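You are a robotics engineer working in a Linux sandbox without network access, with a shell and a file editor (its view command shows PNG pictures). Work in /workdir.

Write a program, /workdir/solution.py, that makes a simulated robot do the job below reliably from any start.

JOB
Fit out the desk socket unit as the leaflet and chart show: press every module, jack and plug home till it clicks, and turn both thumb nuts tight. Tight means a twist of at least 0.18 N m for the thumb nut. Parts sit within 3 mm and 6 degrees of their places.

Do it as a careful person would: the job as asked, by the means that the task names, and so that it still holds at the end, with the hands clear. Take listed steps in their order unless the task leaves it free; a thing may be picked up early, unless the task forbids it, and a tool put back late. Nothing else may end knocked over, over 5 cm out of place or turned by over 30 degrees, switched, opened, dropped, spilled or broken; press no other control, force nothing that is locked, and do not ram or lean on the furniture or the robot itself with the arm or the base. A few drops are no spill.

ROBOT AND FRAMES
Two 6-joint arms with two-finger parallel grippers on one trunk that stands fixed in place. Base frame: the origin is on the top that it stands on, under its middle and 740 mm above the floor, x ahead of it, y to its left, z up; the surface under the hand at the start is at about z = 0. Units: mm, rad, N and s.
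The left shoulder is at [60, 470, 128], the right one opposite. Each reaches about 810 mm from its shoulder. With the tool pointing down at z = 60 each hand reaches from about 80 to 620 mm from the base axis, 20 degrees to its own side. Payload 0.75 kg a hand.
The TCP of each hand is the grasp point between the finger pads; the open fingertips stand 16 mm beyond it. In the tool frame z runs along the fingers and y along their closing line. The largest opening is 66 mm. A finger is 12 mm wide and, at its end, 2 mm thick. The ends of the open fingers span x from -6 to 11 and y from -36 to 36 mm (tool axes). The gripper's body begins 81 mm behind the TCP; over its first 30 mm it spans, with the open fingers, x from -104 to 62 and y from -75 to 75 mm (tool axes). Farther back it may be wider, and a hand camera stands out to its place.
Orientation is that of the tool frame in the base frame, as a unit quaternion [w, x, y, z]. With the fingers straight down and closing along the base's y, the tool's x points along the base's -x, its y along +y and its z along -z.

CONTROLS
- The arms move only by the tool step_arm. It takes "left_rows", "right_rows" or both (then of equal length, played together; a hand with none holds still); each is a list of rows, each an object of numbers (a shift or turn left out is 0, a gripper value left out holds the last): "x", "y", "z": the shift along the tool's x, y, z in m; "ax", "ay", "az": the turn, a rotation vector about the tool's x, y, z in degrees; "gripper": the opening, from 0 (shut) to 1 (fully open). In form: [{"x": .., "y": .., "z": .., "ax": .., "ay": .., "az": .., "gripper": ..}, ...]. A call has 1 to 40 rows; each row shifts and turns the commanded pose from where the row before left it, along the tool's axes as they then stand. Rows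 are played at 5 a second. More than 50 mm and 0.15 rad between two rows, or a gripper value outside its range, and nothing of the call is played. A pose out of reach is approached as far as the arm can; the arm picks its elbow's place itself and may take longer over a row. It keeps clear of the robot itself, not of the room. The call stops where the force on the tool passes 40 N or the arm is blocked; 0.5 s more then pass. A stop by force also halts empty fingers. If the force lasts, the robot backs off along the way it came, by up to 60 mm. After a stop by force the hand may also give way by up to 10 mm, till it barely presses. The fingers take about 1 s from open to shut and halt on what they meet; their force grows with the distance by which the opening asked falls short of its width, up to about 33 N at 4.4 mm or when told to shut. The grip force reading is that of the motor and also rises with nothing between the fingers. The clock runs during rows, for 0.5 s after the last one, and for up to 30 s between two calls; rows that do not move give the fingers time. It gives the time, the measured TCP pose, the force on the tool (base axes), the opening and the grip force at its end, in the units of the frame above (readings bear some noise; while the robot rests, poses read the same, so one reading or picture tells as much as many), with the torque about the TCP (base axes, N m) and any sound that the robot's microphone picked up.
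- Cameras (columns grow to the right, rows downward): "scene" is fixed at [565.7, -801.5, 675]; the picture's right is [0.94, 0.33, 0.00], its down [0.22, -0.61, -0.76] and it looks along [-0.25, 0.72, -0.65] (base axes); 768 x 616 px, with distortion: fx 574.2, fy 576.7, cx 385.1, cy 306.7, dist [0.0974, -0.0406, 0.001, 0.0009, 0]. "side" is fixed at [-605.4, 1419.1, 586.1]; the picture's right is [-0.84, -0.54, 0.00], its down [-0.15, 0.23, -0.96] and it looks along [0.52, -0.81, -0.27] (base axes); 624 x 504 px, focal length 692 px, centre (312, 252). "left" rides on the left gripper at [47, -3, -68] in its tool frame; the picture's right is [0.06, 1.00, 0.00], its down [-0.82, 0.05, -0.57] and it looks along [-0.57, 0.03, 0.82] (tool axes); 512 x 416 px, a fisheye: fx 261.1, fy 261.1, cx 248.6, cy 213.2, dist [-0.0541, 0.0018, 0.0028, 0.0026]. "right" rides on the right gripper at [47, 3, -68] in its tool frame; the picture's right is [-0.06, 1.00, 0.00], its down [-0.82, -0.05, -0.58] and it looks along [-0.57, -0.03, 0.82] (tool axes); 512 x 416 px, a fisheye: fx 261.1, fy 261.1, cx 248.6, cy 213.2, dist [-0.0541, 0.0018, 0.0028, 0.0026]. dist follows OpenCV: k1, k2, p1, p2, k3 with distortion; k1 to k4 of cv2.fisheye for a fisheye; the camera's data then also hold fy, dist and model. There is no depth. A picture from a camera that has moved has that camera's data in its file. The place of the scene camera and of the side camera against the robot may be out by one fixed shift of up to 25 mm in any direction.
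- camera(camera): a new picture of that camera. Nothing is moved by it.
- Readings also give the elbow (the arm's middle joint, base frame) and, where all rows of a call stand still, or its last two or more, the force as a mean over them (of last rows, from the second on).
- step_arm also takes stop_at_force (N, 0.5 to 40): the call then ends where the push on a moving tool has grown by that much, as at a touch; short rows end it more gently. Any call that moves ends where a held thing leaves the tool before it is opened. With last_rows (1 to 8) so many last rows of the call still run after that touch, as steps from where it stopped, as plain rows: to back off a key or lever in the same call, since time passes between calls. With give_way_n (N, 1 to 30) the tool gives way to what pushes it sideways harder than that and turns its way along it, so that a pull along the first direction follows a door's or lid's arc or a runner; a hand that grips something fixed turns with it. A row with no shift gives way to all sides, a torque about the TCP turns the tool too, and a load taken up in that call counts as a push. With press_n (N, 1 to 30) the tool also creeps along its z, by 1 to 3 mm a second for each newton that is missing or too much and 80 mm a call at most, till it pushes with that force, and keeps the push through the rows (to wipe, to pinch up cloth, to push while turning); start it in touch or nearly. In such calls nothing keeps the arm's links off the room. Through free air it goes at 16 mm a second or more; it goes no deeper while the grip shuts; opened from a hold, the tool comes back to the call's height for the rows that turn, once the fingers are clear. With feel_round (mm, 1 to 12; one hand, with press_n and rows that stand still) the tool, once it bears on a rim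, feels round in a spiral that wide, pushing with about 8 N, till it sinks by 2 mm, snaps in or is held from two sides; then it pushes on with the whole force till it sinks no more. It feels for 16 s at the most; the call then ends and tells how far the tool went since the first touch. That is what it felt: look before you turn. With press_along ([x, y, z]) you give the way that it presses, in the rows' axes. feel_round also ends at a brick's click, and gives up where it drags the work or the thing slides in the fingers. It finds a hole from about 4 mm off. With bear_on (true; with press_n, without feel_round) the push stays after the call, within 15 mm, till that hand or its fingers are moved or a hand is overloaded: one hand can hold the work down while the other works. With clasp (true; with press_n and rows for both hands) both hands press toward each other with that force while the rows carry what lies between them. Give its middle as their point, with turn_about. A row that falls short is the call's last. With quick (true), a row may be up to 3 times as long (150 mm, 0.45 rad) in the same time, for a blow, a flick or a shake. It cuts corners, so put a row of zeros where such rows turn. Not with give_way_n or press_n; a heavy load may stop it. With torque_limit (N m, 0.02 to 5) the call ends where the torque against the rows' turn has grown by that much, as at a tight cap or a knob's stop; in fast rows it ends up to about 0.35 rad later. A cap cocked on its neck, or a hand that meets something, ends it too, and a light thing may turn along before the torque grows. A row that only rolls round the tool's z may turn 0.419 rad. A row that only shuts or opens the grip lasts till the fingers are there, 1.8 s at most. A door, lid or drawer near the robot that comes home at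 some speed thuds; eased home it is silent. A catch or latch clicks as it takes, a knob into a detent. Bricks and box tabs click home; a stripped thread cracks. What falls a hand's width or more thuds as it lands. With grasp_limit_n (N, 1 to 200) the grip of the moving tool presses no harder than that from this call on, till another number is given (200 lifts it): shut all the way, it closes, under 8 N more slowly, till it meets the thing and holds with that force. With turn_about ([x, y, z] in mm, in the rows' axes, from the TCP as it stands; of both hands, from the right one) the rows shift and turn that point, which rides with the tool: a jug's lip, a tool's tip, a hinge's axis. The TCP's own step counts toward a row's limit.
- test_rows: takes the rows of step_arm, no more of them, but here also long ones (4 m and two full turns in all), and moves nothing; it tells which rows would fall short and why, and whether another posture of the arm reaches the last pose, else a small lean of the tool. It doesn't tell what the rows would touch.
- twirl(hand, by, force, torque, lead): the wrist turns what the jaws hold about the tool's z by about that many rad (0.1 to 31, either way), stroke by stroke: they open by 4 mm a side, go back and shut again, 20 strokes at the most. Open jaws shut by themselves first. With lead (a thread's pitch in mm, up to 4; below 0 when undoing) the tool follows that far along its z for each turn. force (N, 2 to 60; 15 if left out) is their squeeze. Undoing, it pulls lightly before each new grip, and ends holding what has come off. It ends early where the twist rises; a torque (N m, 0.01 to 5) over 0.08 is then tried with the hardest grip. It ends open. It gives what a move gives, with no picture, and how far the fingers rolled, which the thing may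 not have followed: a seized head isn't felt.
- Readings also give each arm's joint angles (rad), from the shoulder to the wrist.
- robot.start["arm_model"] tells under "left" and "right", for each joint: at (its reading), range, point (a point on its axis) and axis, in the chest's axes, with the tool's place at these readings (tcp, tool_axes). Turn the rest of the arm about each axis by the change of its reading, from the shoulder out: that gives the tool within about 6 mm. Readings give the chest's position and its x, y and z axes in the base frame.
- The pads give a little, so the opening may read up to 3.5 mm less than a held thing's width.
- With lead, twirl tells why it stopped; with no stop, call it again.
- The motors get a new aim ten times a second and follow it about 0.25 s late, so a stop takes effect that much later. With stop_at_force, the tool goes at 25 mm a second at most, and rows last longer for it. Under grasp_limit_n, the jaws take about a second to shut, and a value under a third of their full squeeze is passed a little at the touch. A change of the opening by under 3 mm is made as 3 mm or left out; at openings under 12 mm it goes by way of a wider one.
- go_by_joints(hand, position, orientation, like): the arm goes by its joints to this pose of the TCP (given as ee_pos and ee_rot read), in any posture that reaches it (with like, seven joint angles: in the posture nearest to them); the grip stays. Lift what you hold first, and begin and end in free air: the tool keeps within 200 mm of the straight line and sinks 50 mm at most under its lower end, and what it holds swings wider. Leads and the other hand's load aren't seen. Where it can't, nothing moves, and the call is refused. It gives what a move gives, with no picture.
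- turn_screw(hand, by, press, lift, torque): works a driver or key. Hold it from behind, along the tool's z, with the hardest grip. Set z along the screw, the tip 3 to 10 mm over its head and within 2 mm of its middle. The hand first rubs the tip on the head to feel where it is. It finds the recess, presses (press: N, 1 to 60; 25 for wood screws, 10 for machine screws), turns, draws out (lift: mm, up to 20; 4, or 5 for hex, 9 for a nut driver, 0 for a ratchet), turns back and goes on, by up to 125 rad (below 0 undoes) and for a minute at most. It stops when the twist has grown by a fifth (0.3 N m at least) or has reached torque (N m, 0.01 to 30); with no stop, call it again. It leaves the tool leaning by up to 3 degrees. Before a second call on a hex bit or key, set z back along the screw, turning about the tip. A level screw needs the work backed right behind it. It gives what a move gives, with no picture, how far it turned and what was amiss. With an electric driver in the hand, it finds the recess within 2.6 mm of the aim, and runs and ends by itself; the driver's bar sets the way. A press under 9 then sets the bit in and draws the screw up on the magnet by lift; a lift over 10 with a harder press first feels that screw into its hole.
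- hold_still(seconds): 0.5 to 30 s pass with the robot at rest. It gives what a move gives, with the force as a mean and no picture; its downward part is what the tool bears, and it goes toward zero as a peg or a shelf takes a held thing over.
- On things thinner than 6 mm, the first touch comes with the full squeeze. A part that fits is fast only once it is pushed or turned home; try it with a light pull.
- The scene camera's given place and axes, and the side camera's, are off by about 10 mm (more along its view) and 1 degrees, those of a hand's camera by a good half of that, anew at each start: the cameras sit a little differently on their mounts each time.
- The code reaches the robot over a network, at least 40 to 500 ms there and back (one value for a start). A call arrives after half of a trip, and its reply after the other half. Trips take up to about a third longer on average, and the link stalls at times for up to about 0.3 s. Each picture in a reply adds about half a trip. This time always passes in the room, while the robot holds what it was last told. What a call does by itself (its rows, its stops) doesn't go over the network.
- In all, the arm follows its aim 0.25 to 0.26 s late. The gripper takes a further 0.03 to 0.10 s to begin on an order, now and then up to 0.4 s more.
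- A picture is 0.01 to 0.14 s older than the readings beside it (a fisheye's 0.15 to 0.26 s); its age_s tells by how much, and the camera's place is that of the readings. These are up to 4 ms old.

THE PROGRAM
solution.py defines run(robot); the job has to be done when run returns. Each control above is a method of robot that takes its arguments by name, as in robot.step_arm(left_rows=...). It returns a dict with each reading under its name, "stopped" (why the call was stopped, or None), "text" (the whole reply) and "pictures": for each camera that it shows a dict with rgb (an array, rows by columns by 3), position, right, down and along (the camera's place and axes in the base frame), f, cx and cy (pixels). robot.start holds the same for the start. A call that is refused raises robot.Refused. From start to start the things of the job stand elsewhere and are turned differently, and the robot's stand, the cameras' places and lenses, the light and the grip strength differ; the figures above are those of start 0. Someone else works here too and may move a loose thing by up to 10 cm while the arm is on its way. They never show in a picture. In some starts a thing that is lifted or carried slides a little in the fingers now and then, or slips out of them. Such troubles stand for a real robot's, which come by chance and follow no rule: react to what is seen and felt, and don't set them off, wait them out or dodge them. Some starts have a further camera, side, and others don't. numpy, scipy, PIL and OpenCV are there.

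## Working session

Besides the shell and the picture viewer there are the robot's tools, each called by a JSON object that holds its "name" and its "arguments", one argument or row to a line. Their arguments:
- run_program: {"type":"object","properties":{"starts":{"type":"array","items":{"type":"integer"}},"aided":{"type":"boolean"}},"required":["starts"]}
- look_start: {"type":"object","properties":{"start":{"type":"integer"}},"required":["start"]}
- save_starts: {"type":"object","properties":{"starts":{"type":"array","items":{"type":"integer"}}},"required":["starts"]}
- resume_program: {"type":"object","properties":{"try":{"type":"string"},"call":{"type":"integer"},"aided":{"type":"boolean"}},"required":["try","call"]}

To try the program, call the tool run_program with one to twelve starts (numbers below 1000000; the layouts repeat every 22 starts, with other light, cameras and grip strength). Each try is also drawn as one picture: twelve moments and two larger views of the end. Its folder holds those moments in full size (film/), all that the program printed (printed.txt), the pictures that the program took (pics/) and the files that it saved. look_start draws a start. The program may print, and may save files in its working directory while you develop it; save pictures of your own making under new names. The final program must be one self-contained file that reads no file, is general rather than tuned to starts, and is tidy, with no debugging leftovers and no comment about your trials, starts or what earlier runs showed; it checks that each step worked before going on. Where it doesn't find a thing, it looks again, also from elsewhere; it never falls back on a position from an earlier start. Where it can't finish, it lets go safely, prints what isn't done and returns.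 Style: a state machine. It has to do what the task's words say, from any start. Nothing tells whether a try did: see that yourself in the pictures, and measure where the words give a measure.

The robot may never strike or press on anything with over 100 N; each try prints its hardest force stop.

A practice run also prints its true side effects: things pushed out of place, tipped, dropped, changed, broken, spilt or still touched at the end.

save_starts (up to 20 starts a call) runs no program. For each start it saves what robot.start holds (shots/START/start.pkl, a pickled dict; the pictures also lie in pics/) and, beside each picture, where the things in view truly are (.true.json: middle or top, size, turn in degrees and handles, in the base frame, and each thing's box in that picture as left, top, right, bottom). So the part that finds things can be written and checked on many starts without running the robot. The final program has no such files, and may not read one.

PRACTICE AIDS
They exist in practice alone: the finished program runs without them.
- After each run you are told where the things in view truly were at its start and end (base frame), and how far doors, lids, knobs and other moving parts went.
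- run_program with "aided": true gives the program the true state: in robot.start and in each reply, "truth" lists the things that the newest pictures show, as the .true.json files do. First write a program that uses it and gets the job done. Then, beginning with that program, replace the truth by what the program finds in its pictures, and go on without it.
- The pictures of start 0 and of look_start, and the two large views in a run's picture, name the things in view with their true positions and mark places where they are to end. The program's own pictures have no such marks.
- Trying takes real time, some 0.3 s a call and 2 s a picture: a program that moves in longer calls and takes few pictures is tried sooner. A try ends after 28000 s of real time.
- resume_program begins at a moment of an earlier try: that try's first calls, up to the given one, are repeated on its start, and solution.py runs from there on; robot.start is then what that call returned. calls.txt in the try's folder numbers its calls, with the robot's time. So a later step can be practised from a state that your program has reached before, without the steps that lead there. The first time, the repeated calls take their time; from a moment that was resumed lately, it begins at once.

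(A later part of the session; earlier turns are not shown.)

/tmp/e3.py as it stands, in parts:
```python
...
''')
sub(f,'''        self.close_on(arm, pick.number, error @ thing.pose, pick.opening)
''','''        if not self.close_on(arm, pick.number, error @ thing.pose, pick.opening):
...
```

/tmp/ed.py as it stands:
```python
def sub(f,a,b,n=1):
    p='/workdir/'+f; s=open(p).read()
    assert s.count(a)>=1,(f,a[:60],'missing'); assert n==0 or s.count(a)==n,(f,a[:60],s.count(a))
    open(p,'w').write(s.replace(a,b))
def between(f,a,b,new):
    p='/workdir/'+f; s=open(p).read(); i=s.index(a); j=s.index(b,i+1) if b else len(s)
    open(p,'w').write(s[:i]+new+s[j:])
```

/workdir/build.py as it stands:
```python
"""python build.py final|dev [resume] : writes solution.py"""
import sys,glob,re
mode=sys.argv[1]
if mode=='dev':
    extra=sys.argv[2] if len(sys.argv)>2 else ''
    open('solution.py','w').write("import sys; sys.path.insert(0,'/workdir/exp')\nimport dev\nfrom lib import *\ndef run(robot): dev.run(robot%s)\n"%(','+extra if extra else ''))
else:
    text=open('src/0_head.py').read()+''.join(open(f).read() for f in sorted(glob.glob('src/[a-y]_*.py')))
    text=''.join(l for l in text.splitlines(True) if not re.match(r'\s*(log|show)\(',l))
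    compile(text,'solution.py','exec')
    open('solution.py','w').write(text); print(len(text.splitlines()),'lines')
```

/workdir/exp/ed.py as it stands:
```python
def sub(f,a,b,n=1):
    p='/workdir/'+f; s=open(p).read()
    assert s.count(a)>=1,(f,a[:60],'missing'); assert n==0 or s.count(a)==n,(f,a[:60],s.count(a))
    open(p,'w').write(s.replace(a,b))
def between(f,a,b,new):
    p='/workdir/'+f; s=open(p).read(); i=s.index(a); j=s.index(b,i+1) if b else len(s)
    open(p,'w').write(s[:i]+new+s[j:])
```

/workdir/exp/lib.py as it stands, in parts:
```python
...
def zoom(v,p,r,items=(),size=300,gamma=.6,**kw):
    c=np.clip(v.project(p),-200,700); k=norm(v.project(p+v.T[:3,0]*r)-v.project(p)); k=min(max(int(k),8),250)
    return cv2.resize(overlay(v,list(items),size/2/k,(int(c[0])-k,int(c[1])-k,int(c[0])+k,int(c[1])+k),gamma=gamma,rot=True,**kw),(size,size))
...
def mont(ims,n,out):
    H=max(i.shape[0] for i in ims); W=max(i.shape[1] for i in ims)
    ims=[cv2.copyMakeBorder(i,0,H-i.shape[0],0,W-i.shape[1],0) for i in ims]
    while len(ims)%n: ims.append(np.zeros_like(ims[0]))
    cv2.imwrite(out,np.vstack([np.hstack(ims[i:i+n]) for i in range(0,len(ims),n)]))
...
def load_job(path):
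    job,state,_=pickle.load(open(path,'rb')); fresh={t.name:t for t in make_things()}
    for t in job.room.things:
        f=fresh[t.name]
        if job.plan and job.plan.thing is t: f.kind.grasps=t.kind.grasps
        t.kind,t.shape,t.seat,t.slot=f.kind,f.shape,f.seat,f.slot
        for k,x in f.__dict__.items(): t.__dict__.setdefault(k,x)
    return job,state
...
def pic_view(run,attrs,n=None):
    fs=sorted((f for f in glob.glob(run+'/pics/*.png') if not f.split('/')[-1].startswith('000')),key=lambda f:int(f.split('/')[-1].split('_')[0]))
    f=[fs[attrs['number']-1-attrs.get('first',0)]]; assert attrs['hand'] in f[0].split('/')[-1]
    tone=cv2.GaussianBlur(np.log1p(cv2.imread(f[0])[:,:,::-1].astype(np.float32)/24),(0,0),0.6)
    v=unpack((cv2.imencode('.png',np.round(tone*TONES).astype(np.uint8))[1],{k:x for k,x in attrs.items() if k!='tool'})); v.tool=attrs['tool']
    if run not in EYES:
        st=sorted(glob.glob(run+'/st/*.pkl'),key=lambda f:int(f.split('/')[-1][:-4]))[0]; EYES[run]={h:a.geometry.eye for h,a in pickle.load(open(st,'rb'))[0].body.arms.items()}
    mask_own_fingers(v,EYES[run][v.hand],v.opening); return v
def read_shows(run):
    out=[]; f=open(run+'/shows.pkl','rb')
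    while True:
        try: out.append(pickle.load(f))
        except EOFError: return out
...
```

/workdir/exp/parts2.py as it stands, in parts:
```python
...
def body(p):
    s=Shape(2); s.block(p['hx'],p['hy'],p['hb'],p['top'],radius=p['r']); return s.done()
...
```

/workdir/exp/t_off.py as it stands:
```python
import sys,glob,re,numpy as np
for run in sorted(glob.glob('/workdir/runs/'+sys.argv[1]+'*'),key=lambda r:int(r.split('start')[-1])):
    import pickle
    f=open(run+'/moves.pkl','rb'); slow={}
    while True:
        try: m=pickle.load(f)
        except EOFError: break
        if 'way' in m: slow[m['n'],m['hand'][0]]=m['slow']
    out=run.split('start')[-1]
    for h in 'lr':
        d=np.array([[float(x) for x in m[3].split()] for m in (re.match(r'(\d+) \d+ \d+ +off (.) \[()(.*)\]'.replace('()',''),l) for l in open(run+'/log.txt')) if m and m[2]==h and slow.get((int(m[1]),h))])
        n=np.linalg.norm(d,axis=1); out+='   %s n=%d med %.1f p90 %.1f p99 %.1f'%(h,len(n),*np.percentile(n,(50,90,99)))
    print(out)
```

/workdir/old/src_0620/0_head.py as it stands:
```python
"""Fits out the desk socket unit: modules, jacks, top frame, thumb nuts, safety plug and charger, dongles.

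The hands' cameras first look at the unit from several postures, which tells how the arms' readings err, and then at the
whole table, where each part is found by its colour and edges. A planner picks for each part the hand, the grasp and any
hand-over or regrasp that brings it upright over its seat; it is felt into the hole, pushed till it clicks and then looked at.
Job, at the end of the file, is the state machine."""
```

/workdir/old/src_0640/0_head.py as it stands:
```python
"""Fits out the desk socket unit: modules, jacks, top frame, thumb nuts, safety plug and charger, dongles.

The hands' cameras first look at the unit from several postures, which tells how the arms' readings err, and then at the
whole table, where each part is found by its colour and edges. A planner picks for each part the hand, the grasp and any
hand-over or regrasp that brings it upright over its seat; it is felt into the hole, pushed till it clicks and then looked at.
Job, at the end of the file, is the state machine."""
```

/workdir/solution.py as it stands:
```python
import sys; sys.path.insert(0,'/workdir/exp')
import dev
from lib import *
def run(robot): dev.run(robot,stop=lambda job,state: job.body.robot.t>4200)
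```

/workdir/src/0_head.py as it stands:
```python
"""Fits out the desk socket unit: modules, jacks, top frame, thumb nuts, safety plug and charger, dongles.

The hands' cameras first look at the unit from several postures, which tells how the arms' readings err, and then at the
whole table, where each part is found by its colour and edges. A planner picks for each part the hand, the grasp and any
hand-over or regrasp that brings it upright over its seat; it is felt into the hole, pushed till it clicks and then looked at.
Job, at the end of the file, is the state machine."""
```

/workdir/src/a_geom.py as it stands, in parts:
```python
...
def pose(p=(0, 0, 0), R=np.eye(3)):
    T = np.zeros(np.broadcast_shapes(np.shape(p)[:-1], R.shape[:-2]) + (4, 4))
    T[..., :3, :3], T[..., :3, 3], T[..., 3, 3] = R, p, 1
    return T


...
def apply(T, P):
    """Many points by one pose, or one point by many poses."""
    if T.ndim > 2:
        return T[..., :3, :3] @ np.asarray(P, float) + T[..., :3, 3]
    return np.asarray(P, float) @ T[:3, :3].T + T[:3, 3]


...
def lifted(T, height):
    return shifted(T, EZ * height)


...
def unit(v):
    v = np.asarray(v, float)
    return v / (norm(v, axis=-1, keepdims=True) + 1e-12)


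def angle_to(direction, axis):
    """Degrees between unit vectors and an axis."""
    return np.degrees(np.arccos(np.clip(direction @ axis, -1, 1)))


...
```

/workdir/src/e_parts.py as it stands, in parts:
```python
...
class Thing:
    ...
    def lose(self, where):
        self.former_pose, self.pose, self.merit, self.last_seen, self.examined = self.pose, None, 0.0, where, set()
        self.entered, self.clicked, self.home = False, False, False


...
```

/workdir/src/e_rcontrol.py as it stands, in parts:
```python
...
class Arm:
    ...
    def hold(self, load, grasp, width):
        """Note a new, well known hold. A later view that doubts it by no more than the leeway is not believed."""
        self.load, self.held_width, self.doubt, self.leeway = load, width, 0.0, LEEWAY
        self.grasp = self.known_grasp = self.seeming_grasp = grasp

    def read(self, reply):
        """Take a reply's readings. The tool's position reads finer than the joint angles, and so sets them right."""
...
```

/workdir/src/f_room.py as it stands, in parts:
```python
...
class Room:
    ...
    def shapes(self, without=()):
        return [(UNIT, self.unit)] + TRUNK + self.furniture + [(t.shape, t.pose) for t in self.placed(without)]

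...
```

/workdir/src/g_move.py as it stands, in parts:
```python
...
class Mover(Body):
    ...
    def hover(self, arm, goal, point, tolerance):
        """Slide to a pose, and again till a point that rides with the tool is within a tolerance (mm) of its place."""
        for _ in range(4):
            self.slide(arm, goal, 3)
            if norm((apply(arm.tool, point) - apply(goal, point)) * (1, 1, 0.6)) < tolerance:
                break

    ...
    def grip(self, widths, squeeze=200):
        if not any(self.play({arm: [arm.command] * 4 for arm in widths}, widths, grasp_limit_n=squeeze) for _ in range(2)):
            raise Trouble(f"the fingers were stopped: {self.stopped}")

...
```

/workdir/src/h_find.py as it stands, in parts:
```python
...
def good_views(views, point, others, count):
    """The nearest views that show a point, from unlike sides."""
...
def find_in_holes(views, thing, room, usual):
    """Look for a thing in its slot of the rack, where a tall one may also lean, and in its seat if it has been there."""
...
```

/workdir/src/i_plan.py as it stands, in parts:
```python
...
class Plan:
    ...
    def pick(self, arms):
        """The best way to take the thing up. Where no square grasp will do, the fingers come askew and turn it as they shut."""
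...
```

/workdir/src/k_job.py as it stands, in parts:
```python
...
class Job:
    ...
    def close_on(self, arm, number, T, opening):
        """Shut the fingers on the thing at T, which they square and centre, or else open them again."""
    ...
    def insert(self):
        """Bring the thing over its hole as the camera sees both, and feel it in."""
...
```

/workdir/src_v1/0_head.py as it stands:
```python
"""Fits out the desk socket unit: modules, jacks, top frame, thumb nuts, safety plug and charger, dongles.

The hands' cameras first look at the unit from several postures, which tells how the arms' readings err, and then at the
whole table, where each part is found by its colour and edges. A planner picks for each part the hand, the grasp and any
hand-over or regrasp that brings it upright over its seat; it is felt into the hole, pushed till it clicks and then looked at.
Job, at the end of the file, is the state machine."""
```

```bash
cd /workdir && python - <<'E'
s=open('/tmp/e3.py').read()
i=s.index("sub(f,'''        self.close_on(arm, pick.number")
s=s[:i]+'''
sub(f,"""        grasps = self.plan.grasps
        self.body.grip({arm: 0})
""","""        grasps, thing = self.plan.grasps, self.thing
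        self.body.grip({arm: 0})
""")
sub(f,"""> 2.6:
            self.body.grip({arm: opening})
""","""> 2.6:
            if thing.pose is not None:
                thing.empty_places += [thing.middle] * (arm.width < EMPTY)
                thing.lose(thing.middle)
            self.body.grip({arm: opening})
""")
sub(f,"arm.hold(self.thing, pose(point","arm.hold(thing, pose(point")
sub(f,"for reach in (7, 2):","for reach, height in ((7, 18), (2, 13)):")
sub(f,"body.hover(arm, lifted(sighted @ tool, 13), TIP, 1.3)","body.hover(arm, lifted(sighted @ tool, height), TIP, 1.3)")
'''
open('/tmp/e3.py','w').write(s)
E
python /tmp/e3.py && cat exp/t_mod.py | head -20 && (python exp/t_find.py 031 all > /tmp/f31.txt 2>&1 & python exp/t_find.py 034 all > /tmp/f34.txt 2>&1; wait; cat /tmp/f31.txt /tmp/f34.txt)
```

```text
import sys; sys.path.insert(0,'/workdir/exp')
from lib import *
import json
def load(run):
    w=pickle.load(open(run+'/wide.pkl','rb')); views=[pic_view(run,a) for a in w['views']]
    st=sorted(glob.glob(run+'/st/*.pkl'),key=lambda f:int(f.split('/')[-1][:-4]))[0]; job,_=load_job(st)
    s=int(run.split('start')[-1])%22; L=json.load(open(glob.glob(f'/workdir/shots/{s}/pics/*scene*.true.json')[0]))['things']
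    fr=[t for t in L if t['name']=='top frame'][0]; off=job.room.unit[:3,3]-(345 if fr['centre'][0]>420 else 295,round((fr['centre'][1]+15)/50)*50-15,0)
    return views,job,L,off
if __name__=='__main__':
  ims=[]
  for s,names in ((7,['switch']),(8,['switch']),(10,['switch','black carrier']),(9,['switch'])):
    views,job,L,off=load('runs/031_start%d'%s); room=job.room
    for name in names:
        th=[t for t in room.things if t.name==name][0]; t=L[1 if name=='switch' else 5]
        T=pose((np.array(t['centre'])+off)*(1,1,0),rot_z(rad(t['yaw']+90))); others=room.shapes([x for x in room.things if x.colour=='black' and x.kind is MODULE])
        V=good_views(views,apply(T,(0,0,12)),others,4); f=settle(V,th,[T],others)
        print(s,name,'merit %.2f score %.2f'%(f.merit,f.score),[tuple(np.round(face_error(v,th.shape,f.T,others),2).tolist()) for v in V],[round(fit_shape([v],th.shape,f.T,firm(.7,.2),others,reaches=(3,)).score,2) for v in V])
        ims+=[zoom(v,apply(f.T,th.shape.middle),45,[(th.shape,f.T)]*(k<2),150) for k,v in enumerate(V[:2]+V)]
  mont(ims,6,'v/a.png')
0 0.87 0.82 0.83 <red socket d5 tilt 1/0 yaw 1> 0.86 0.86 0.86 0.83 0.84 0.87 0.84 0.84 0.83 0.85 0.88 0.85 0.79 0.89 0.75 2s
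2 0.81 0.79 0.79 0.84 0.85 0.82 0.83 0.83 0.83 0.84 0.82 0.79 0.78 0.83 0.58 <charger d8 tilt 79/81 yaw 0> 0.76 0.84 0.70 11s
3 0.82 0.82 0.85 0.86 0.85 0.85 0.81 0.83 0.83 0.83 0.85 0.80 0.79 0.81 0.78 0.79 0.88 0.70 2s
4 0.77 0.75 0.83 0.82 0.77 0.75 0.82 0.82 0.85 0.81 0.79 0.84 0.83 0.83 0.79 0.82 0.82 0.72 2s
6 0.85 0.81 0.81 0.84 0.86 0.83 0.87 0.88 0.86 0.89 0.85 0.86 0.87 0.84 0.87 0.75 0.88 0.71 2s
7 0.81 0.79 0.78 0.84 0.87 0.87 0.81 0.86 0.84 0.83 0.88 0.79 0.80 0.60 0.81 0.77 0.89 0.70 14s
8 0.74 0.77 0.77 0.82 0.92 0.78 0.79 0.84 0.85 0.83 0.84 0.76 right thumb nut NONE 0.82 0.83 0.75 0.85 0.71 9s
9 0.81 0.80 <white socket d5 tilt 0/0 yaw 0> 0.83 0.83 0.85 0.81 0.80 0.84 0.85 0.86 0.86 0.84 0.83 0.84 0.84 0.76 0.89 0.74 3s
10 0.81 0.77 0.83 0.84 0.88 0.81 0.84 0.79 0.84 0.81 0.82 0.83 0.82 0.76 0.85 0.76 0.84 0.73 3s
11 0.81 0.80 0.80 0.83 0.87 0.82 0.82 0.83 0.84 0.84 0.84 0.82 0.83 0.83 0.81 0.75 0.85 0.73 3s
1 0.86 0.77 0.84 0.83 0.89 0.76 0.85 0.88 0.83 0.80 0.81 0.84 0.84 0.84 0.86 0.66 0.85 0.76 9s
5 0.83 0.76 0.75 0.85 0.78 0.88 0.81 0.87 0.83 0.90 0.86 0.76 0.79 0.83 0.83 0.83 0.86 0.72 2s
12 0.82 0.80 0.80 0.86 0.84 0.81 0.82 0.85 0.83 0.84 0.84 0.79 0.81 0.86 0.82 0.71 0.86 0.73 3s
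13 0.84 0.82 0.84 0.86 0.82 0.84 0.84 0.87 0.87 0.84 0.86 0.82 0.85 0.85 0.87 0.76 0.89 0.75 2s
14 0.85 0.82 0.83 0.84 0.82 0.86 0.84 0.84 0.82 0.84 0.84 0.80 0.80 0.85 0.83 0.82 0.88 0.71 2s
15 0.80 0.79 0.85 0.87 0.90 0.84 0.83 0.85 0.87 0.84 0.88 0.87 0.90 0.87 0.87 0.77 0.86 0.72 3s
16 0.79 0.71 0.81 0.84 0.88 0.81 0.82 0.83 0.85 0.82 0.84 0.84 0.85 0.83 0.79 0.74 0.85 0.72 2s
17 0.81 0.81 0.83 0.84 0.87 0.84 0.81 0.86 0.86 0.81 0.83 0.85 0.85 0.86 0.82 0.74 0.87 0.74 2s
18 0.74 0.81 0.78 0.86 0.78 0.86 0.83 0.87 0.80 0.80 0.86 0.77 0.77 0.80 0.82 <charger d5 tilt 91/90 yaw 0> 0.73 0.84 0.70 3s
19 0.80 0.79 0.84 0.82 0.87 0.83 0.81 0.80 0.86 0.82 0.86 0.81 0.85 0.86 0.82 0.83 0.87 0.75 2s
20 0.73 0.85 0.82 0.86 0.85 0.84 0.85 0.88 0.88 0.85 0.88 0.84 0.81 0.84 0.84 0.80 0.90 0.76 3s
21 0.84 0.79 0.87 0.88 0.85 0.82 0.83 0.89 0.83 0.83 0.86 0.85 0.86 0.87 0.86 0.77 0.90 0.74 2s
```

```bash
cd /workdir && cat > /tmp/t.py <<'E'
import sys; sys.path.insert(0,'/workdir/exp')
from lib import *
run='/workdir/runs/034_start17'
S=[s for s in read_shows(run) if s['name']=='video dongle' and s['tag']=='lying']
print([s['n'] for s in S])
st=sorted(glob.glob(run+'/st/*.pkl'),key=lambda f:int(f.split('/')[-1][:-4]))[-1]; job,_=load_job(st); room=job.room
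t=room.things[-1]; t.lose(None); t.former_pose=None
slot=apply(room.unit@t.slot,t.shape.middle)
V=[pic_view(run,s['view']) for s in S]
V=[v for v in V if norm(v.T[:3,3]-slot)<260]; print(len(V))
find_in_holes(V,t,room,False); print(t.merit,None if t.pose is None else (angle_to(t.pose[:3,2],EZ),t.middle-slot))
G=good_views(V,slot,room.shapes([t]),4)
mont([zoom(v,slot,55,[(t.shape,t.pose)] if t.pose is not None else [],240) for v in G],4,'v/a.png')
E
python /tmp/t.py
```

```text
[1077, 1079, 1092, 1094, 1101, 1103, 1111, 1113, 1120, 1122, 1130, 1132, 1139, 1141, 1148, 1151, 1158, 1160, 1168, 1171, 1178, 1180, 1187, 1189, 1197, 1199, 1206, 1208, 1215, 1217, 1224, 1226, 1234, 1236, 1245, 1247, 1254, 1256, 1263, 1265, 1272, 1274, 1282, 1284, 1292, 1295, 1303, 1305, 1314, 1316, 1323, 1326, 1333, 1336, 1343, 1345, 1352, 1355, 1363, 1365]
20
0.7448721273504302 (np.float64(14.809002462958386), array([10.48,  3.09,  0.89]))
```

View /workdir/v/a.png

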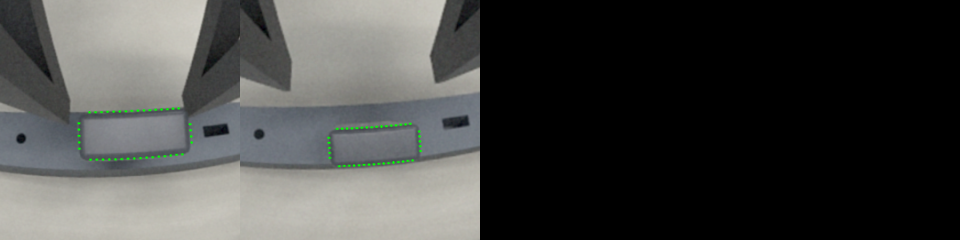

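```bash
cd /workdir && mkdir -p old/src_0830 && cp src/*.py old/src_0830/ && python build.py final && python build.py dev "stop=lambda job,state: job.body.robot.t>4200"
```

```text
2818 lines
```

{"name": "run_program", "arguments": {
  "starts": [44,46,47,48,50,51,52,53,54,55,61,63],
  "aided": true
}}

```text
start 44: the program ran to its end; ended at 4326 s after 1882 calls; force stops 0; side effects: none; picture: runs/035_start44/film.png
truly, at the start (base frame, mm): top frame middle [445.0, -15.0, 17.0], turned -90.0 degrees; switch module middle [444.0, -270.0, 24.0], turned -92.0 degrees; socket module middle [434.0, 233.0, 21.0], turned 162.0 degrees; socket module middle [465.0, -457.0, 21.0], turned 51.0 degrees; charging module middle [72.0, 151.0, 21.0], turned -139.0 degrees; jack carrier middle [453.0, -371.0, 21.0], turned -135.0 degrees; jack carrier middle [415.0, 333.0, 21.0], turned 125.0 degrees; blank module middle [103.0, 253.0, 21.0], turned -152.0 degrees; network jack middle [339.0, 371.0, 9.0], turned 66.0 degrees; video jack middle [292.0, 197.0, 9.0], turned 101.0 degrees; network jack middle [198.0, 174.0, 9.0], turned 64.0 degrees; audio jack middle [142.0, -95.0, 9.0], turned -145.0 degrees; memory stick middle [235.0, 5.0, 40.0], turned -90.0 degrees; receiver dongle middle [284.0, -248.0, 4.0], turned 116.0 degrees; video dongle middle [235.0, -95.0, 50.0], turned -90.0 degrees; phone charger middle [323.0, -351.0, 12.0], turned 32.0 degrees
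truly, at the end (base frame, mm): top frame middle [345.0, -14.0, 43.0], turned -90.0 degrees; switch module middle [345.0, 129.0, 32.0], turned 90.0 degrees; socket module middle [345.0, 81.0, 29.0], turned 90.0 degrees; socket module middle [345.0, 33.0, 29.0], turned 90.0 degrees; charging module middle [345.0, -15.0, 29.0], turned -90.0 degrees; jack carrier middle [345.0, -63.0, 29.0], turned -90.0 degrees; jack carrier middle [345.0, -111.0, 29.0], turned -90.0 degrees; blank module middle [345.0, -159.0, 29.0], turned 90.0 degrees; network jack middle [357.0, -111.0, 47.0], turned -90.0 degrees; video jack middle [357.0, -63.0, 47.0], turned 90.0 degrees; network jack middle [334.0, -111.0, 47.0], turned -90.0 degrees; audio jack middle [334.0, -63.0, 47.0], turned -90.0 degrees; memory stick middle [236.0, 6.0, 40.0], turned 92.0 degrees; receiver dongle middle [284.0, -248.0, 4.0], turned 116.0 degrees; video dongle middle [235.0, -95.0, 50.0], turned -90.0 degrees; phone charger middle [323.0, -351.0, 12.0], turned 32.0 degrees
stopped by dev

start 46: the program ran to its end; ended at 3152 s after 1283 calls; force stops 0; side effects: none; picture: runs/035_start46/film.png
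truly, at the start (base frame, mm): top frame middle [445.0, -65.0, 17.0], turned -90.0 degrees; switch module middle [453.0, -329.0, 24.0], turned 98.0 degrees; socket module middle [128.0, -15.0, 21.0], turned 114.0 degrees; socket module middle [388.0, -411.0, 21.0], turned 61.0 degrees; charging module middle [375.0, 389.0, 21.0], turned 123.0 degrees; jack carrier middle [131.0, -112.0, 21.0], turned 145.0 degrees; jack carrier middle [280.0, 206.0, 21.0], turned -116.0 degrees; blank module middle [372.0, 241.0, 21.0], turned -116.0 degrees; network jack middle [413.0, 170.0, 9.0], turned 171.0 degrees; video jack middle [472.0, 182.0, 9.0], turned 157.0 degrees; network jack middle [89.0, 203.0, 9.0], turned 144.0 degrees; audio jack middle [208.0, 276.0, 9.0], turned 131.0 degrees; memory stick middle [235.0, -45.0, 40.0], turned -90.0 degrees; receiver dongle middle [400.0, -340.0, 4.0], turned -178.0 degrees; video dongle middle [235.0, -145.0, 50.0], turned -90.0 degrees; phone charger middle [282.0, -15.0, 23.0], turned 90.0 degrees
truly, at the end (base frame, mm): top frame middle [345.0, -65.0, 43.0], turned -90.0 degrees; switch module middle [345.0, 79.0, 32.0], turned -90.0 degrees; socket module middle [345.0, 31.0, 29.0], turned -90.0 degrees; socket module middle [345.0, -17.0, 29.0], turned 90.0 degrees; charging module middle [345.0, -65.0, 29.0], turned -90.0 degrees; jack carrier middle [345.0, -113.0, 29.0], turned -90.0 degrees; jack carrier middle [345.0, -161.0, 29.0], turned -90.0 degrees; blank module middle [345.0, -209.0, 29.0], turned 0.0 degrees; network jack middle [357.0, -161.0, 47.0], turned 90.0 degrees; video jack middle [357.0, -113.0, 47.0], turned 90.0 degrees; network jack middle [334.0, -161.0, 47.0], turned 90.0 degrees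; audio jack middle [334.0, -113.0, 47.0], turned -90.0 degrees; memory stick middle [357.0, -65.0, 66.0], turned -88.0 degrees; receiver dongle middle [333.0, -65.0, 57.0], turned -91.0 degrees; video dongle middle [355.0, -114.0, 87.0], turned -90.0 degrees; phone charger middle [345.0, 31.0, 63.0], turned 90.0 degrees
Every part has clicked home and both thumb nuts are tight.

start 47: the program ran to its end; ended at 2317 s after 1095 calls; force stops 0; side effects: none; picture: runs/035_start47/film.png
truly, at the start (base frame, mm): top frame middle [445.0, -65.0, 17.0], turned -90.0 degrees; switch module middle [369.0, -565.0, 24.0], turned -47.0 degrees; socket module middle [465.0, 399.0, 21.0], turned 112.0 degrees; socket module middle [307.0, -375.0, 21.0], turned 132.0 degrees; charging module middle [260.0, 279.0, 21.0], turned -81.0 degrees; jack carrier middle [77.0, -275.0, 21.0], turned -177.0 degrees; jack carrier middle [357.0, 282.0, 21.0], turned -20.0 degrees; blank module middle [391.0, 399.0, 21.0], turned 88.0 degrees; network jack middle [308.0, 189.0, 9.0], turned 78.0 degrees; video jack middle [136.0, -102.0, 9.0], turned 175.0 degrees; network jack middle [482.0, 193.0, 9.0], turned 168.0 degrees; audio jack middle [418.0, 200.0, 9.0], turned -78.0 degrees; memory stick middle [235.0, -45.0, 40.0], turned -90.0 degrees; receiver dongle middle [158.0, 216.0, 4.0], turned -26.0 degrees; video dongle middle [235.0, -145.0, 50.0], turned -90.0 degrees; phone charger middle [292.0, 26.0, 12.0], turned -7.0 degrees
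truly, at the end (base frame, mm): top frame middle [345.0, -65.0, 43.0], turned -90.0 degrees; switch module middle [345.0, 79.0, 32.0], turned -90.0 degrees; socket module middle [345.0, 31.0, 29.0], turned 90.0 degrees; socket module middle [345.0, -17.0, 29.0], turned 90.0 degrees; charging module middle [345.0, -65.0, 29.0], turned -90.0 degrees; jack carrier middle [345.0, -113.0, 29.0], turned -90.0 degrees; jack carrier middle [345.0, -161.0, 29.0], turned -90.0 degrees; blank module middle [345.0, -209.0, 29.0], turned 0.0 degrees; network jack middle [357.0, -161.0, 47.0], turned 90.0 degrees; video jack middle [357.0, -113.0, 47.0], turned 90.0 degrees; network jack middle [334.0, -161.0, 47.0], turned -90.0 degrees; audio jack middle [334.0, -113.0, 47.0], turned -89.0 degrees; memory stick middle [356.0, -65.0, 66.0], turned -91.0 degrees; receiver dongle middle [333.0, -65.0, 57.0], turned 89.0 degrees; video dongle middle [357.0, -113.0, 87.0], turned -90.0 degrees; phone charger middle [345.0, 30.0, 63.0], turned -90.0 degrees
Every part has clicked home and both thumb nuts are tight.

start 48: the program ran to its end; ended at 2594 s after 1165 calls; force stops 0; side effects: none; picture: runs/035_start48/film.png
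truly, at the start (base frame, mm): top frame middle [395.0, 35.0, 17.0], turned -90.0 degrees; switch module middle [94.0, -28.0, 24.0], turned 169.0 degrees; socket module middle [263.0, 332.0, 21.0], turned -46.0 degrees; socket module middle [53.0, -294.0, 21.0], turned -121.0 degrees; charging module middle [103.0, 174.0, 21.0], turned 13.0 degrees; jack carrier middle [224.0, -127.0, 21.0], turned -178.0 degrees; jack carrier middle [83.0, 323.0, 21.0], turned 105.0 degrees; blank module middle [340.0, 434.0, 21.0], turned -66.0 degrees; network jack middle [345.0, 362.0, 9.0], turned 125.0 degrees; video jack middle [295.0, 266.0, 11.0], turned 176.0 degrees; network jack middle [393.0, 288.0, 9.0], turned -106.0 degrees; audio jack middle [113.0, -129.0, 9.0], turned -170.0 degrees; memory stick middle [185.0, 55.0, 40.0], turned -90.0 degrees; receiver dongle middle [220.0, -292.0, 4.0], turned 131.0 degrees; video dongle middle [185.0, -45.0, 50.0], turned -90.0 degrees; phone charger middle [239.0, -20.0, 12.0], turned 173.0 degrees
truly, at the end (base frame, mm): top frame middle [295.0, 36.0, 43.0], turned -90.0 degrees; switch module middle [295.0, 179.0, 32.0], turned -90.0 degrees; socket module middle [295.0, 131.0, 29.0], turned -90.0 degrees; socket module middle [295.0, 83.0, 29.0], turned 90.0 degrees; charging module middle [295.0, 35.0, 29.0], turned -90.0 degrees; jack carrier middle [295.0, -13.0, 29.0], turned -90.0 degrees; jack carrier middle [295.0, -61.0, 29.0], turned -90.0 degrees; blank module middle [295.0, -109.0, 29.0], turned 90.0 degrees; network jack middle [307.0, -61.0, 47.0], turned 90.0 degrees; video jack middle [307.0, -13.0, 47.0], turned 90.0 degrees; network jack middle [284.0, -61.0, 47.0], turned 90.0 degrees; audio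 jack middle [284.0, -13.0, 47.0], turned 90.0 degrees; memory stick middle [306.0, 35.0, 66.0], turned 93.0 degrees; receiver dongle middle [283.0, 35.0, 57.0], turned 90.0 degrees; video dongle middle [306.0, -14.0, 87.0], turned 90.0 degrees; phone charger middle [295.0, 131.0, 63.0], turned 90.0 degrees
Every part has clicked home and both thumb nuts are tight.

start 50: the program ran to its end; ended at 3361 s after 1353 calls; force stops 0; side effects: none; picture: runs/035_start50/film.png
truly, at the start (base frame, mm): top frame middle [443.0, -15.0, 17.0], turned -91.0 degrees; switch module middle [239.0, -367.0, 24.0], turned -1.0 degrees; socket module middle [289.0, 299.0, 21.0], turned 139.0 degrees; socket module middle [325.0, -336.0, 21.0], turned -90.0 degrees; charging module middle [161.0, 350.0, 21.0], turned 110.0 degrees; jack carrier middle [339.0, -518.0, 21.0], turned 12.0 degrees; jack carrier middle [284.0, -20.0, 21.0], turned -171.0 degrees; blank module middle [255.0, 451.0, 21.0], turned 122.0 degrees; network jack middle [425.0, 234.0, 9.0], turned 96.0 degrees; video jack middle [180.0, -14.0, 9.0], turned -1.0 degrees; network jack middle [286.0, -90.0, 9.0], turned -21.0 degrees; audio jack middle [429.0, 401.0, 9.0], turned -51.0 degrees; memory stick middle [235.0, 5.0, 40.0], turned -90.0 degrees; receiver dongle middle [386.0, -30.0, 4.0], turned 180.0 degrees; video dongle middle [235.0, -95.0, 50.0], turned -90.0 degrees; phone charger middle [404.0, -346.0, 12.0], turned -25.0 degrees
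truly, at the end (base frame, mm): top frame middle [345.0, -16.0, 43.0], turned -90.0 degrees; switch module middle [345.0, 129.0, 32.0], turned 90.0 degrees; socket module middle [345.0, 81.0, 29.0], turned -90.0 degrees; socket module middle [345.0, 33.0, 29.0], turned 90.0 degrees; charging module middle [345.0, -15.0, 29.0], turned -90.0 degrees; jack carrier middle [345.0, -63.0, 29.0], turned -90.0 degrees; jack carrier middle [345.0, -111.0, 29.0], turned -90.0 degrees; blank module middle [345.0, -159.0, 29.0], turned 180.0 degrees; network jack middle [356.0, -111.0, 47.0], turned 90.0 degrees; video jack middle [357.0, -63.0, 47.0], turned -90.0 degrees; network jack middle [334.0, -111.0, 47.0], turned 90.0 degrees; audio jack middle [334.0, -63.0, 47.0], turned -90.0 degrees; memory stick middle [357.0, -15.0, 66.0], turned 90.0 degrees; receiver dongle middle [334.0, -15.0, 57.0], turned 90.0 degrees; video dongle middle [356.0, -63.0, 87.0], turned -90.0 degrees; phone charger middle [345.0, 82.0, 63.0], turned 90.0 degrees
Every part has clicked home and both thumb nuts are tight.

start 51: the program ran to its end; ended at 4231 s after 1574 calls; force stops 0; side effects: none; picture: runs/035_start51/film.png
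truly, at the start (base frame, mm): top frame middle [445.0, -65.0, 17.0], turned -90.0 degrees; switch module middle [131.0, -194.0, 24.0], turned 153.0 degrees; socket module middle [234.0, 404.0, 21.0], turned -168.0 degrees; socket module middle [8.0, -253.0, 21.0], turned 103.0 degrees; charging module middle [350.0, 312.0, 21.0], turned 45.0 degrees; jack carrier middle [226.0, -514.0, 21.0], turned -14.0 degrees; jack carrier middle [323.0, 201.0, 21.0], turned -155.0 degrees; blank module middle [212.0, 300.0, 21.0], turned -124.0 degrees; network jack middle [480.0, 203.0, 9.0], turned 21.0 degrees; video jack middle [286.0, -200.0, 9.0], turned -24.0 degrees; network jack middle [427.0, 193.0, 9.0], turned 73.0 degrees; audio jack middle [126.0, 184.0, 9.0], turned 47.0 degrees; memory stick middle [235.0, -45.0, 40.0], turned -90.0 degrees; receiver dongle middle [392.0, -311.0, 4.0], turned 129.0 degrees; video dongle middle [235.0, -145.0, 50.0], turned -90.0 degrees; phone charger middle [342.0, -312.0, 13.0], turned -167.0 degrees
truly, at the end (base frame, mm): top frame middle [345.0, -64.0, 43.0], turned -90.0 degrees; switch module middle [345.0, 79.0, 32.0], turned 90.0 degrees; socket module middle [345.0, 31.0, 29.0], turned -90.0 degrees; socket module middle [345.0, -17.0, 29.0], turned -90.0 degrees; charging module middle [345.0, -65.0, 29.0], turned -90.0 degrees; jack carrier middle [345.0, -113.0, 29.0], turned -90.0 degrees; jack carrier middle [345.0, -161.0, 29.0], turned -90.0 degrees; blank module middle [345.0, -209.0, 29.0], turned 0.0 degrees; network jack middle [356.0, -161.0, 47.0], turned -90.0 degrees; video jack middle [357.0, -113.0, 47.0], turned -90.0 degrees; network jack middle [334.0, -161.0, 47.0], turned 90.0 degrees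; audio jack middle [334.0, -113.0, 47.0], turned -90.0 degrees; memory stick middle [236.0, -47.0, 40.0], turned 90.0 degrees; receiver dongle middle [392.0, -311.0, 4.0], turned 129.0 degrees; video dongle middle [235.0, -145.0, 50.0], turned -90.0 degrees; phone charger middle [345.0, 31.0, 63.0], turned 90.0 degrees
stopped by dev

start 52: the program ran to its end; ended at 2071 s after 988 calls; force stops 0; side effects: none; picture: runs/035_start52/film.png
truly, at the start (base frame, mm): top frame middle [445.0, -15.0, 17.0], turned -90.0 degrees; switch module middle [275.0, -157.0, 24.0], turned 1.0 degrees; socket module middle [345.0, 360.0, 21.0], turned 113.0 degrees; socket module middle [249.0, -357.0, 21.0], turned 165.0 degrees; charging module middle [153.0, 53.0, 21.0], turned 88.0 degrees; jack carrier middle [225.0, -442.0, 21.0], turned 94.0 degrees; jack carrier middle [123.0, 205.0, 21.0], turned 145.0 degrees; blank module middle [191.0, 339.0, 21.0], turned 161.0 degrees; network jack middle [283.0, -3.0, 9.0], turned 32.0 degrees; video jack middle [133.0, -32.0, 9.0], turned -136.0 degrees; network jack middle [334.0, 252.0, 9.0], turned 94.0 degrees; audio jack middle [205.0, 274.0, 9.0], turned -112.0 degrees; memory stick middle [235.0, 5.0, 40.0], turned -90.0 degrees; receiver dongle middle [132.0, -314.0, 4.0], turned 138.0 degrees; video dongle middle [235.0, -95.0, 50.0], turned -90.0 degrees; phone charger middle [322.0, -397.0, 12.0], turned -173.0 degrees
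truly, at the end (base frame, mm): top frame middle [345.0, -15.0, 43.0], turned -90.0 degrees; switch module middle [345.0, 129.0, 32.0], turned -90.0 degrees; socket module middle [345.0, 81.0, 29.0], turned 90.0 degrees; socket module middle [345.0, 33.0, 29.0], turned 90.0 degrees; charging module middle [345.0, -15.0, 29.0], turned -89.0 degrees; jack carrier middle [345.0, -63.0, 29.0], turned -90.0 degrees; jack carrier middle [345.0, -111.0, 29.0], turned -90.0 degrees; blank module middle [345.0, -159.0, 29.0], turned 90.0 degrees; network jack middle [357.0, -111.0, 47.0], turned -90.0 degrees; video jack middle [357.0, -63.0, 47.0], turned 90.0 degrees; network jack middle [334.0, -111.0, 47.0], turned 90.0 degrees; audio jack middle [334.0, -63.0, 47.0], turned 90.0 degrees; memory stick middle [357.0, -14.0, 66.0], turned 91.0 degrees; receiver dongle middle [334.0, -15.0, 57.0], turned -90.0 degrees; video dongle middle [356.0, -63.0, 87.0], turned -90.0 degrees; phone charger middle [345.0, 82.0, 63.0], turned -90.0 degrees
Every part has clicked home and both thumb nuts are tight.

start 53: the program ran to its end; ended at 2313 s after 1023 calls; force stops 0; side effects: none; picture: runs/035_start53/film.png
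truly, at the start (base frame, mm): top frame middle [445.0, -15.0, 17.0], turned -90.0 degrees; switch module middle [501.0, -368.0, 24.0], turned -7.0 degrees; socket module middle [426.0, 462.0, 21.0], turned -61.0 degrees; socket module middle [467.0, -270.0, 21.0], turned 98.0 degrees; charging module middle [286.0, 314.0, 21.0], turned 149.0 degrees; jack carrier middle [387.0, -425.0, 21.0], turned -179.0 degrees; jack carrier middle [142.0, 159.0, 21.0], turned -179.0 degrees; blank module middle [429.0, 344.0, 21.0], turned -114.0 degrees; network jack middle [136.0, 95.0, 9.0], turned -122.0 degrees; video jack middle [205.0, 367.0, 9.0], turned 13.0 degrees; network jack middle [156.0, -175.0, 9.0], turned -14.0 degrees; audio jack middle [378.0, 252.0, 9.0], turned -45.0 degrees; memory stick middle [235.0, 5.0, 40.0], turned -90.0 degrees; receiver dongle middle [195.0, 21.0, 4.0], turned -114.0 degrees; video dongle middle [235.0, -95.0, 50.0], turned -90.0 degrees; phone charger middle [126.0, -286.0, 12.0], turned -135.0 degrees
truly, at the end (base frame, mm): top frame middle [345.0, -14.0, 43.0], turned -90.0 degrees; switch module middle [345.0, 129.0, 32.0], turned 90.0 degrees; socket module middle [345.0, 81.0, 29.0], turned 90.0 degrees; socket module middle [345.0, 33.0, 29.0], turned 90.0 degrees; charging module middle [345.0, -15.0, 29.0], turned -90.0 degrees; jack carrier middle [345.0, -63.0, 29.0], turned -90.0 degrees; jack carrier middle [345.0, -111.0, 29.0], turned -90.0 degrees; blank module middle [345.0, -159.0, 29.0], turned -90.0 degrees; network jack middle [357.0, -111.0, 47.0], turned 90.0 degrees; video jack middle [357.0, -63.0, 47.0], turned -90.0 degrees; network jack middle [334.0, -111.0, 47.0], turned 90.0 degrees;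 audio jack middle [334.0, -63.0, 47.0], turned 90.0 degrees; memory stick middle [357.0, -15.0, 66.0], turned -88.0 degrees; receiver dongle middle [333.0, -15.0, 57.0], turned -90.0 degrees; video dongle middle [357.0, -62.0, 87.0], turned -90.0 degrees; phone charger middle [345.0, 82.0, 63.0], turned -90.0 degrees
Every part has clicked home and both thumb nuts are tight.

start 54: the program ran to its end; ended at 1928 s after 862 calls; force stops 8, the hardest at 46 N; side effects: none; picture: runs/035_start54/film.png
truly, at the start (base frame, mm): top frame middle [395.0, -65.0, 17.0], turned -90.0 degrees; switch module middle [62.0, -233.0, 24.0], turned 56.0 degrees; socket module middle [408.0, 209.0, 21.0], turned 161.0 degrees; socket module middle [347.0, -420.0, 21.0], turned -12.0 degrees; charging module middle [307.0, 323.0, 21.0], turned 120.0 degrees; jack carrier middle [257.0, -449.0, 21.0], turned -79.0 degrees; jack carrier middle [188.0, 330.0, 21.0], turned 130.0 degrees; blank module middle [18.0, 114.0, 21.0], turned -28.0 degrees; network jack middle [287.0, 218.0, 9.0], turned 86.0 degrees; video jack middle [231.0, 90.0, 9.0], turned -86.0 degrees; network jack middle [230.0, 37.0, 9.0], turned -86.0 degrees; audio jack middle [239.0, -44.0, 9.0], turned 158.0 degrees; memory stick middle [185.0, -45.0, 40.0], turned -90.0 degrees; receiver dongle middle [452.0, -221.0, 4.0], turned -121.0 degrees; video dongle middle [185.0, -145.0, 50.0], turned -90.0 degrees; phone charger middle [371.0, -339.0, 12.0], turned -90.0 degrees
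truly, at the end (base frame, mm): top frame middle [295.0, -65.0, 43.0], turned -90.0 degrees; switch module middle [295.0, 79.0, 32.0], turned -90.0 degrees; socket module middle [295.0, 31.0, 29.0], turned 90.0 degrees; socket module middle [295.0, -17.0, 29.0], turned 90.0 degrees; charging module middle [295.0, -65.0, 29.0], turned -90.0 degrees; jack carrier middle [295.0, -113.0, 29.0], turned -90.0 degrees; jack carrier middle [295.0, -161.0, 29.0], turned -90.0 degrees; blank module middle [295.0, -209.0, 29.0], turned 90.0 degrees; network jack middle [307.0, -161.0, 47.0], turned 90.0 degrees; video jack middle [307.0, -113.0, 47.0], turned -90.0 degrees; network jack middle [284.0, -161.0, 47.0], turned -89.0 degrees; audio jack middle [284.0, -113.0, 47.0], turned -90.0 degrees; memory stick middle [185.0, -46.0, 40.0], turned -91.0 degrees; receiver dongle middle [452.0, -221.0, 4.0], turned -121.0 degrees; video dongle middle [185.0, -145.0, 50.0], turned -90.0 degrees; phone charger middle [371.0, -339.0, 12.0], turned -90.0 degrees
Not done: top frame, left thumb nut, right thumb nut, safety plug, charger, receiver, memory stick, video dongle

start 55: the program ran to its end; ended at 2505 s after 1170 calls; force stops 0; side effects: none; picture: runs/035_start55/film.png
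truly, at the start (base frame, mm): top frame middle [445.0, -15.0, 17.0], turned -90.0 degrees; switch module middle [222.0, -453.0, 24.0], turned -139.0 degrees; socket module middle [316.0, 254.0, 21.0], turned -40.0 degrees; socket module middle [508.0, -473.0, 21.0], turned 46.0 degrees; charging module middle [350.0, 330.0, 21.0], turned -98.0 degrees; jack carrier middle [336.0, -360.0, 21.0], turned 59.0 degrees; jack carrier middle [35.0, 183.0, 21.0], turned -27.0 degrees; blank module middle [471.0, 460.0, 21.0], turned -71.0 degrees; network jack middle [434.0, 322.0, 9.0], turned 81.0 degrees; video jack middle [292.0, 69.0, 9.0], turned -104.0 degrees; network jack middle [96.0, 343.0, 9.0], turned 152.0 degrees; audio jack middle [488.0, 237.0, 9.0], turned -172.0 degrees; memory stick middle [235.0, 5.0, 40.0], turned -90.0 degrees; receiver dongle middle [390.0, -49.0, 4.0], turned -19.0 degrees; video dongle middle [235.0, -95.0, 50.0], turned -90.0 degrees; phone charger middle [140.0, 67.0, 12.0], turned -67.0 degrees
truly, at the end (base frame, mm): top frame middle [345.0, -15.0, 43.0], turned -90.0 degrees; switch module middle [345.0, 129.0, 32.0], turned 90.0 degrees; socket module middle [345.0, 81.0, 29.0], turned 90.0 degrees; socket module middle [345.0, 33.0, 29.0], turned 90.0 degrees; charging module middle [345.0, -15.0, 29.0], turned -90.0 degrees; jack carrier middle [345.0, -63.0, 29.0], turned -90.0 degrees; jack carrier middle [345.0, -111.0, 29.0], turned -90.0 degrees; blank module middle [345.0, -159.0, 29.0], turned 0.0 degrees; network jack middle [357.0, -111.0, 47.0], turned 90.0 degrees; video jack middle [357.0, -63.0, 47.0], turned 90.0 degrees; network jack middle [334.0, -111.0, 47.0], turned 90.0 degrees; audio jack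 middle [334.0, -63.0, 47.0], turned 90.0 degrees; memory stick middle [356.0, -15.0, 66.0], turned 90.0 degrees; receiver dongle middle [334.0, -14.0, 57.0], turned 90.0 degrees; video dongle middle [357.0, -62.0, 87.0], turned 90.0 degrees; phone charger middle [345.0, 81.0, 63.0], turned -90.0 degrees
Every part has clicked home and both thumb nuts are tight.

start 61: the program ran to its end; ended at 2719 s after 1215 calls; force stops 0; side effects: none; picture: runs/035_start61/film.png
truly, at the start (base frame, mm): top frame middle [445.0, -15.0, 17.0], turned -90.0 degrees; switch module middle [125.0, 46.0, 24.0], turned 24.0 degrees; socket module middle [217.0, 429.0, 21.0], turned -175.0 degrees; socket module middle [34.0, -98.0, 21.0], turned 20.0 degrees; charging module middle [406.0, 245.0, 21.0], turned -67.0 degrees; jack carrier middle [272.0, -454.0, 21.0], turned -138.0 degrees; jack carrier middle [146.0, 148.0, 21.0], turned -154.0 degrees; blank module middle [426.0, 326.0, 21.0], turned 155.0 degrees; network jack middle [156.0, 260.0, 9.0], turned -138.0 degrees; video jack middle [389.0, 175.0, 9.0], turned -7.0 degrees; network jack middle [76.0, 256.0, 9.0], turned -78.0 degrees; audio jack middle [279.0, 244.0, 9.0], turned 30.0 degrees; memory stick middle [235.0, 5.0, 40.0], turned -90.0 degrees; receiver dongle middle [268.0, -7.0, 4.0], turned 34.0 degrees; video dongle middle [235.0, -95.0, 50.0], turned -90.0 degrees; phone charger middle [281.0, -79.0, 12.0], turned 179.0 degrees
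truly, at the end (base frame, mm): top frame middle [345.0, -14.0, 43.0], turned -90.0 degrees; switch module middle [345.0, 129.0, 32.0], turned -90.0 degrees; socket module middle [345.0, 81.0, 29.0], turned -90.0 degrees; socket module middle [345.0, 33.0, 29.0], turned 90.0 degrees; charging module middle [345.0, -15.0, 29.0], turned -90.0 degrees; jack carrier middle [345.0, -63.0, 29.0], turned -90.0 degrees; jack carrier middle [345.0, -111.0, 29.0], turned -90.0 degrees; blank module middle [345.0, -159.0, 29.0], turned 0.0 degrees; network jack middle [357.0, -111.0, 47.0], turned -90.0 degrees; video jack middle [357.0, -63.0, 47.0], turned 89.0 degrees; network jack middle [334.0, -111.0, 47.0], turned 90.0 degrees; audio jack middle [334.0, -63.0, 47.0], turned 90.0 degrees; memory stick middle [356.0, -15.0, 66.0], turned 90.0 degrees; receiver dongle middle [334.0, -15.0, 57.0], turned -90.0 degrees; video dongle middle [357.0, -62.0, 87.0], turned -90.0 degrees; phone charger middle [345.0, 81.0, 63.0], turned -90.0 degrees
Every part has clicked home and both thumb nuts are tight.

start 63: the program ran to its end; ended at 2223 s after 1047 calls; force stops 0; side effects: none; picture: runs/035_start63/film.png
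truly, at the start (base frame, mm): top frame middle [445.0, -15.0, 17.0], turned -90.0 degrees; switch module middle [209.0, -433.0, 24.0], turned -150.0 degrees; socket module middle [112.0, 60.0, 21.0], turned -110.0 degrees; socket module middle [362.0, -364.0, 21.0], turned -87.0 degrees; charging module middle [181.0, 192.0, 21.0], turned -82.0 degrees; jack carrier middle [300.0, -436.0, 21.0], turned 149.0 degrees; jack carrier middle [273.0, 282.0, 21.0], turned 101.0 degrees; blank module middle [401.0, 363.0, 21.0], turned 19.0 degrees; network jack middle [275.0, -10.0, 9.0], turned 63.0 degrees; video jack middle [171.0, 320.0, 9.0], turned -15.0 degrees; network jack middle [158.0, -106.0, 9.0], turned 161.0 degrees; audio jack middle [268.0, 350.0, 9.0], turned 22.0 degrees; memory stick middle [235.0, 5.0, 40.0], turned -90.0 degrees; receiver dongle middle [488.0, -248.0, 4.0], turned -63.0 degrees; video dongle middle [235.0, -95.0, 50.0], turned -90.0 degrees; phone charger middle [193.0, 96.0, 12.0], turned -9.0 degrees
truly, at the end (base frame, mm): top frame middle [345.0, -15.0, 43.0], turned -90.0 degrees; switch module middle [345.0, 129.0, 32.0], turned 90.0 degrees; socket module middle [345.0, 81.0, 29.0], turned 90.0 degrees; socket module middle [345.0, 33.0, 29.0], turned 90.0 degrees; charging module middle [345.0, -15.0, 29.0], turned -90.0 degrees; jack carrier middle [345.0, -63.0, 29.0], turned -90.0 degrees; jack carrier middle [345.0, -111.0, 29.0], turned -90.0 degrees; blank module middle [345.0, -159.0, 29.0], turned 90.0 degrees; network jack middle [357.0, -111.0, 47.0], turned 90.0 degrees; video jack middle [357.0, -63.0, 47.0], turned -90.0 degrees; network jack middle [334.0, -111.0, 47.0], turned 90.0 degrees; audio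 jack middle [334.0, -63.0, 47.0], turned 90.0 degrees; memory stick middle [357.0, -14.0, 66.0], turned -90.0 degrees; receiver dongle middle [333.0, -15.0, 57.0], turned -91.0 degrees; video dongle middle [357.0, -63.0, 87.0], turned -90.0 degrees; phone charger middle [345.0, 82.0, 63.0], turned -90.0 degrees
Every part has clicked home and both thumb nuts are tight.
```

```bash
cd /workdir; cat exp/sm.py | head -30; python exp/t_off.py 035 | tail -5; for s in 44 51 54 50 46; do echo == $s; grep -h TROUBLE runs/035_start$s/log.txt | cut -d' ' -f5- | sort | uniq -c; done
```

```text
import sys,glob,re,collections
for run in sorted(glob.glob('/workdir/runs/'+sys.argv[1]+'*'),key=lambda r:int(r.split('start')[-1])):
    L=open(run+'/log.txt').read().split('\n'); thing=None; tr=collections.Counter(); first={}; ins=collections.Counter()
    for l in L:
        w=l.split(' ',3)
        if len(w)<4: continue
        m=re.match(r'([A-Z_]+) (.*)',w[3])
        if m and m[1] in('TROUBLE','REFUSED'): k=(thing,m[2][:32]); tr[k]+=1; first.setdefault(k,w[0])
        elif m:
            thing=m[2].replace(' jack','').replace(' module','').replace(' thumb','')
            if m[1] in('INSERT','PRESS','SEEK','SET_DOWN','HAND_OVER'): ins[thing,m[1][:3]]+=1
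    print(run.split('/')[-1],L[-2].split(' ')[:3],'many:',' '.join('%s/%s%d'%(*k,n) for k,n in ins.items() if n>2))
    for k,n in tr.items(): print('    ',first[k],k[0],':',k[1],'x%d'%n if n>1 else '')
53   l n=86 med 1.0 p90 1.9 p99 2.6   r n=201 med 1.0 p90 2.3 p99 4.5
54   l n=91 med 1.4 p90 13.4 p99 17.2   r n=153 med 1.1 p90 1.8 p99 3.6
55   l n=105 med 0.9 p90 1.8 p99 2.8   r n=229 med 1.1 p90 2.3 p99 3.8
61   l n=130 med 1.0 p90 1.7 p99 3.5   r n=210 med 1.0 p90 2.1 p99 5.0
63   l n=101 med 1.2 p90 2.3 p99 6.8   r n=206 med 1.2 p90 2.4 p99 4.7
== 44
      2 a thing left the fingers
      4 it does not go in
== 51
      1 a thing left the fingers
      2 it is no longer there
      1 no clear way
      7 the fingers did not shut on it as they should
== 54
      1 a move was cut short: stopped in row 5 (left hand): the force on the tool passed its limit at 43 N (the readings are from after the stop); the commanded pose is now the measured one
      1 a move was cut short: stopped in row 5 (left hand): the force on the tool passed its limit at 45 N (the readings are from after the stop); the commanded pose is now the measured one
      1 a move was cut short: stopped in row 5 (left hand): the force on the tool passed its limit at 46 N (the readings are from after the stop); the commanded pose is now the measured one
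      2 a move was cut short: stopped in row 6 (left hand): the force on the tool passed its limit at 43 N (the readings are from after the stop); the commanded pose is now the measured one
      1 a move was cut short: stopped in row 7 (left hand): the force on the tool passed its limit at 40 N (the readings are from after the stop); the commanded pose is now the measured one
      2 a move was cut short: stopped in row 7 (left hand): the force on the tool passed its limit at 42 N (the readings are from after the stop); the commanded pose is now the measured one
      1 a thing left the fingers
      3 it does not go in
      1 it is no longer there
      2 the frame is no longer there
== 50
      5 it does not go in
      1 it is no longer there
      1 the fingers did not shut on it as they should
== 46
      1 it is no longer there
      2 the fingers did not shut on it as they should
```

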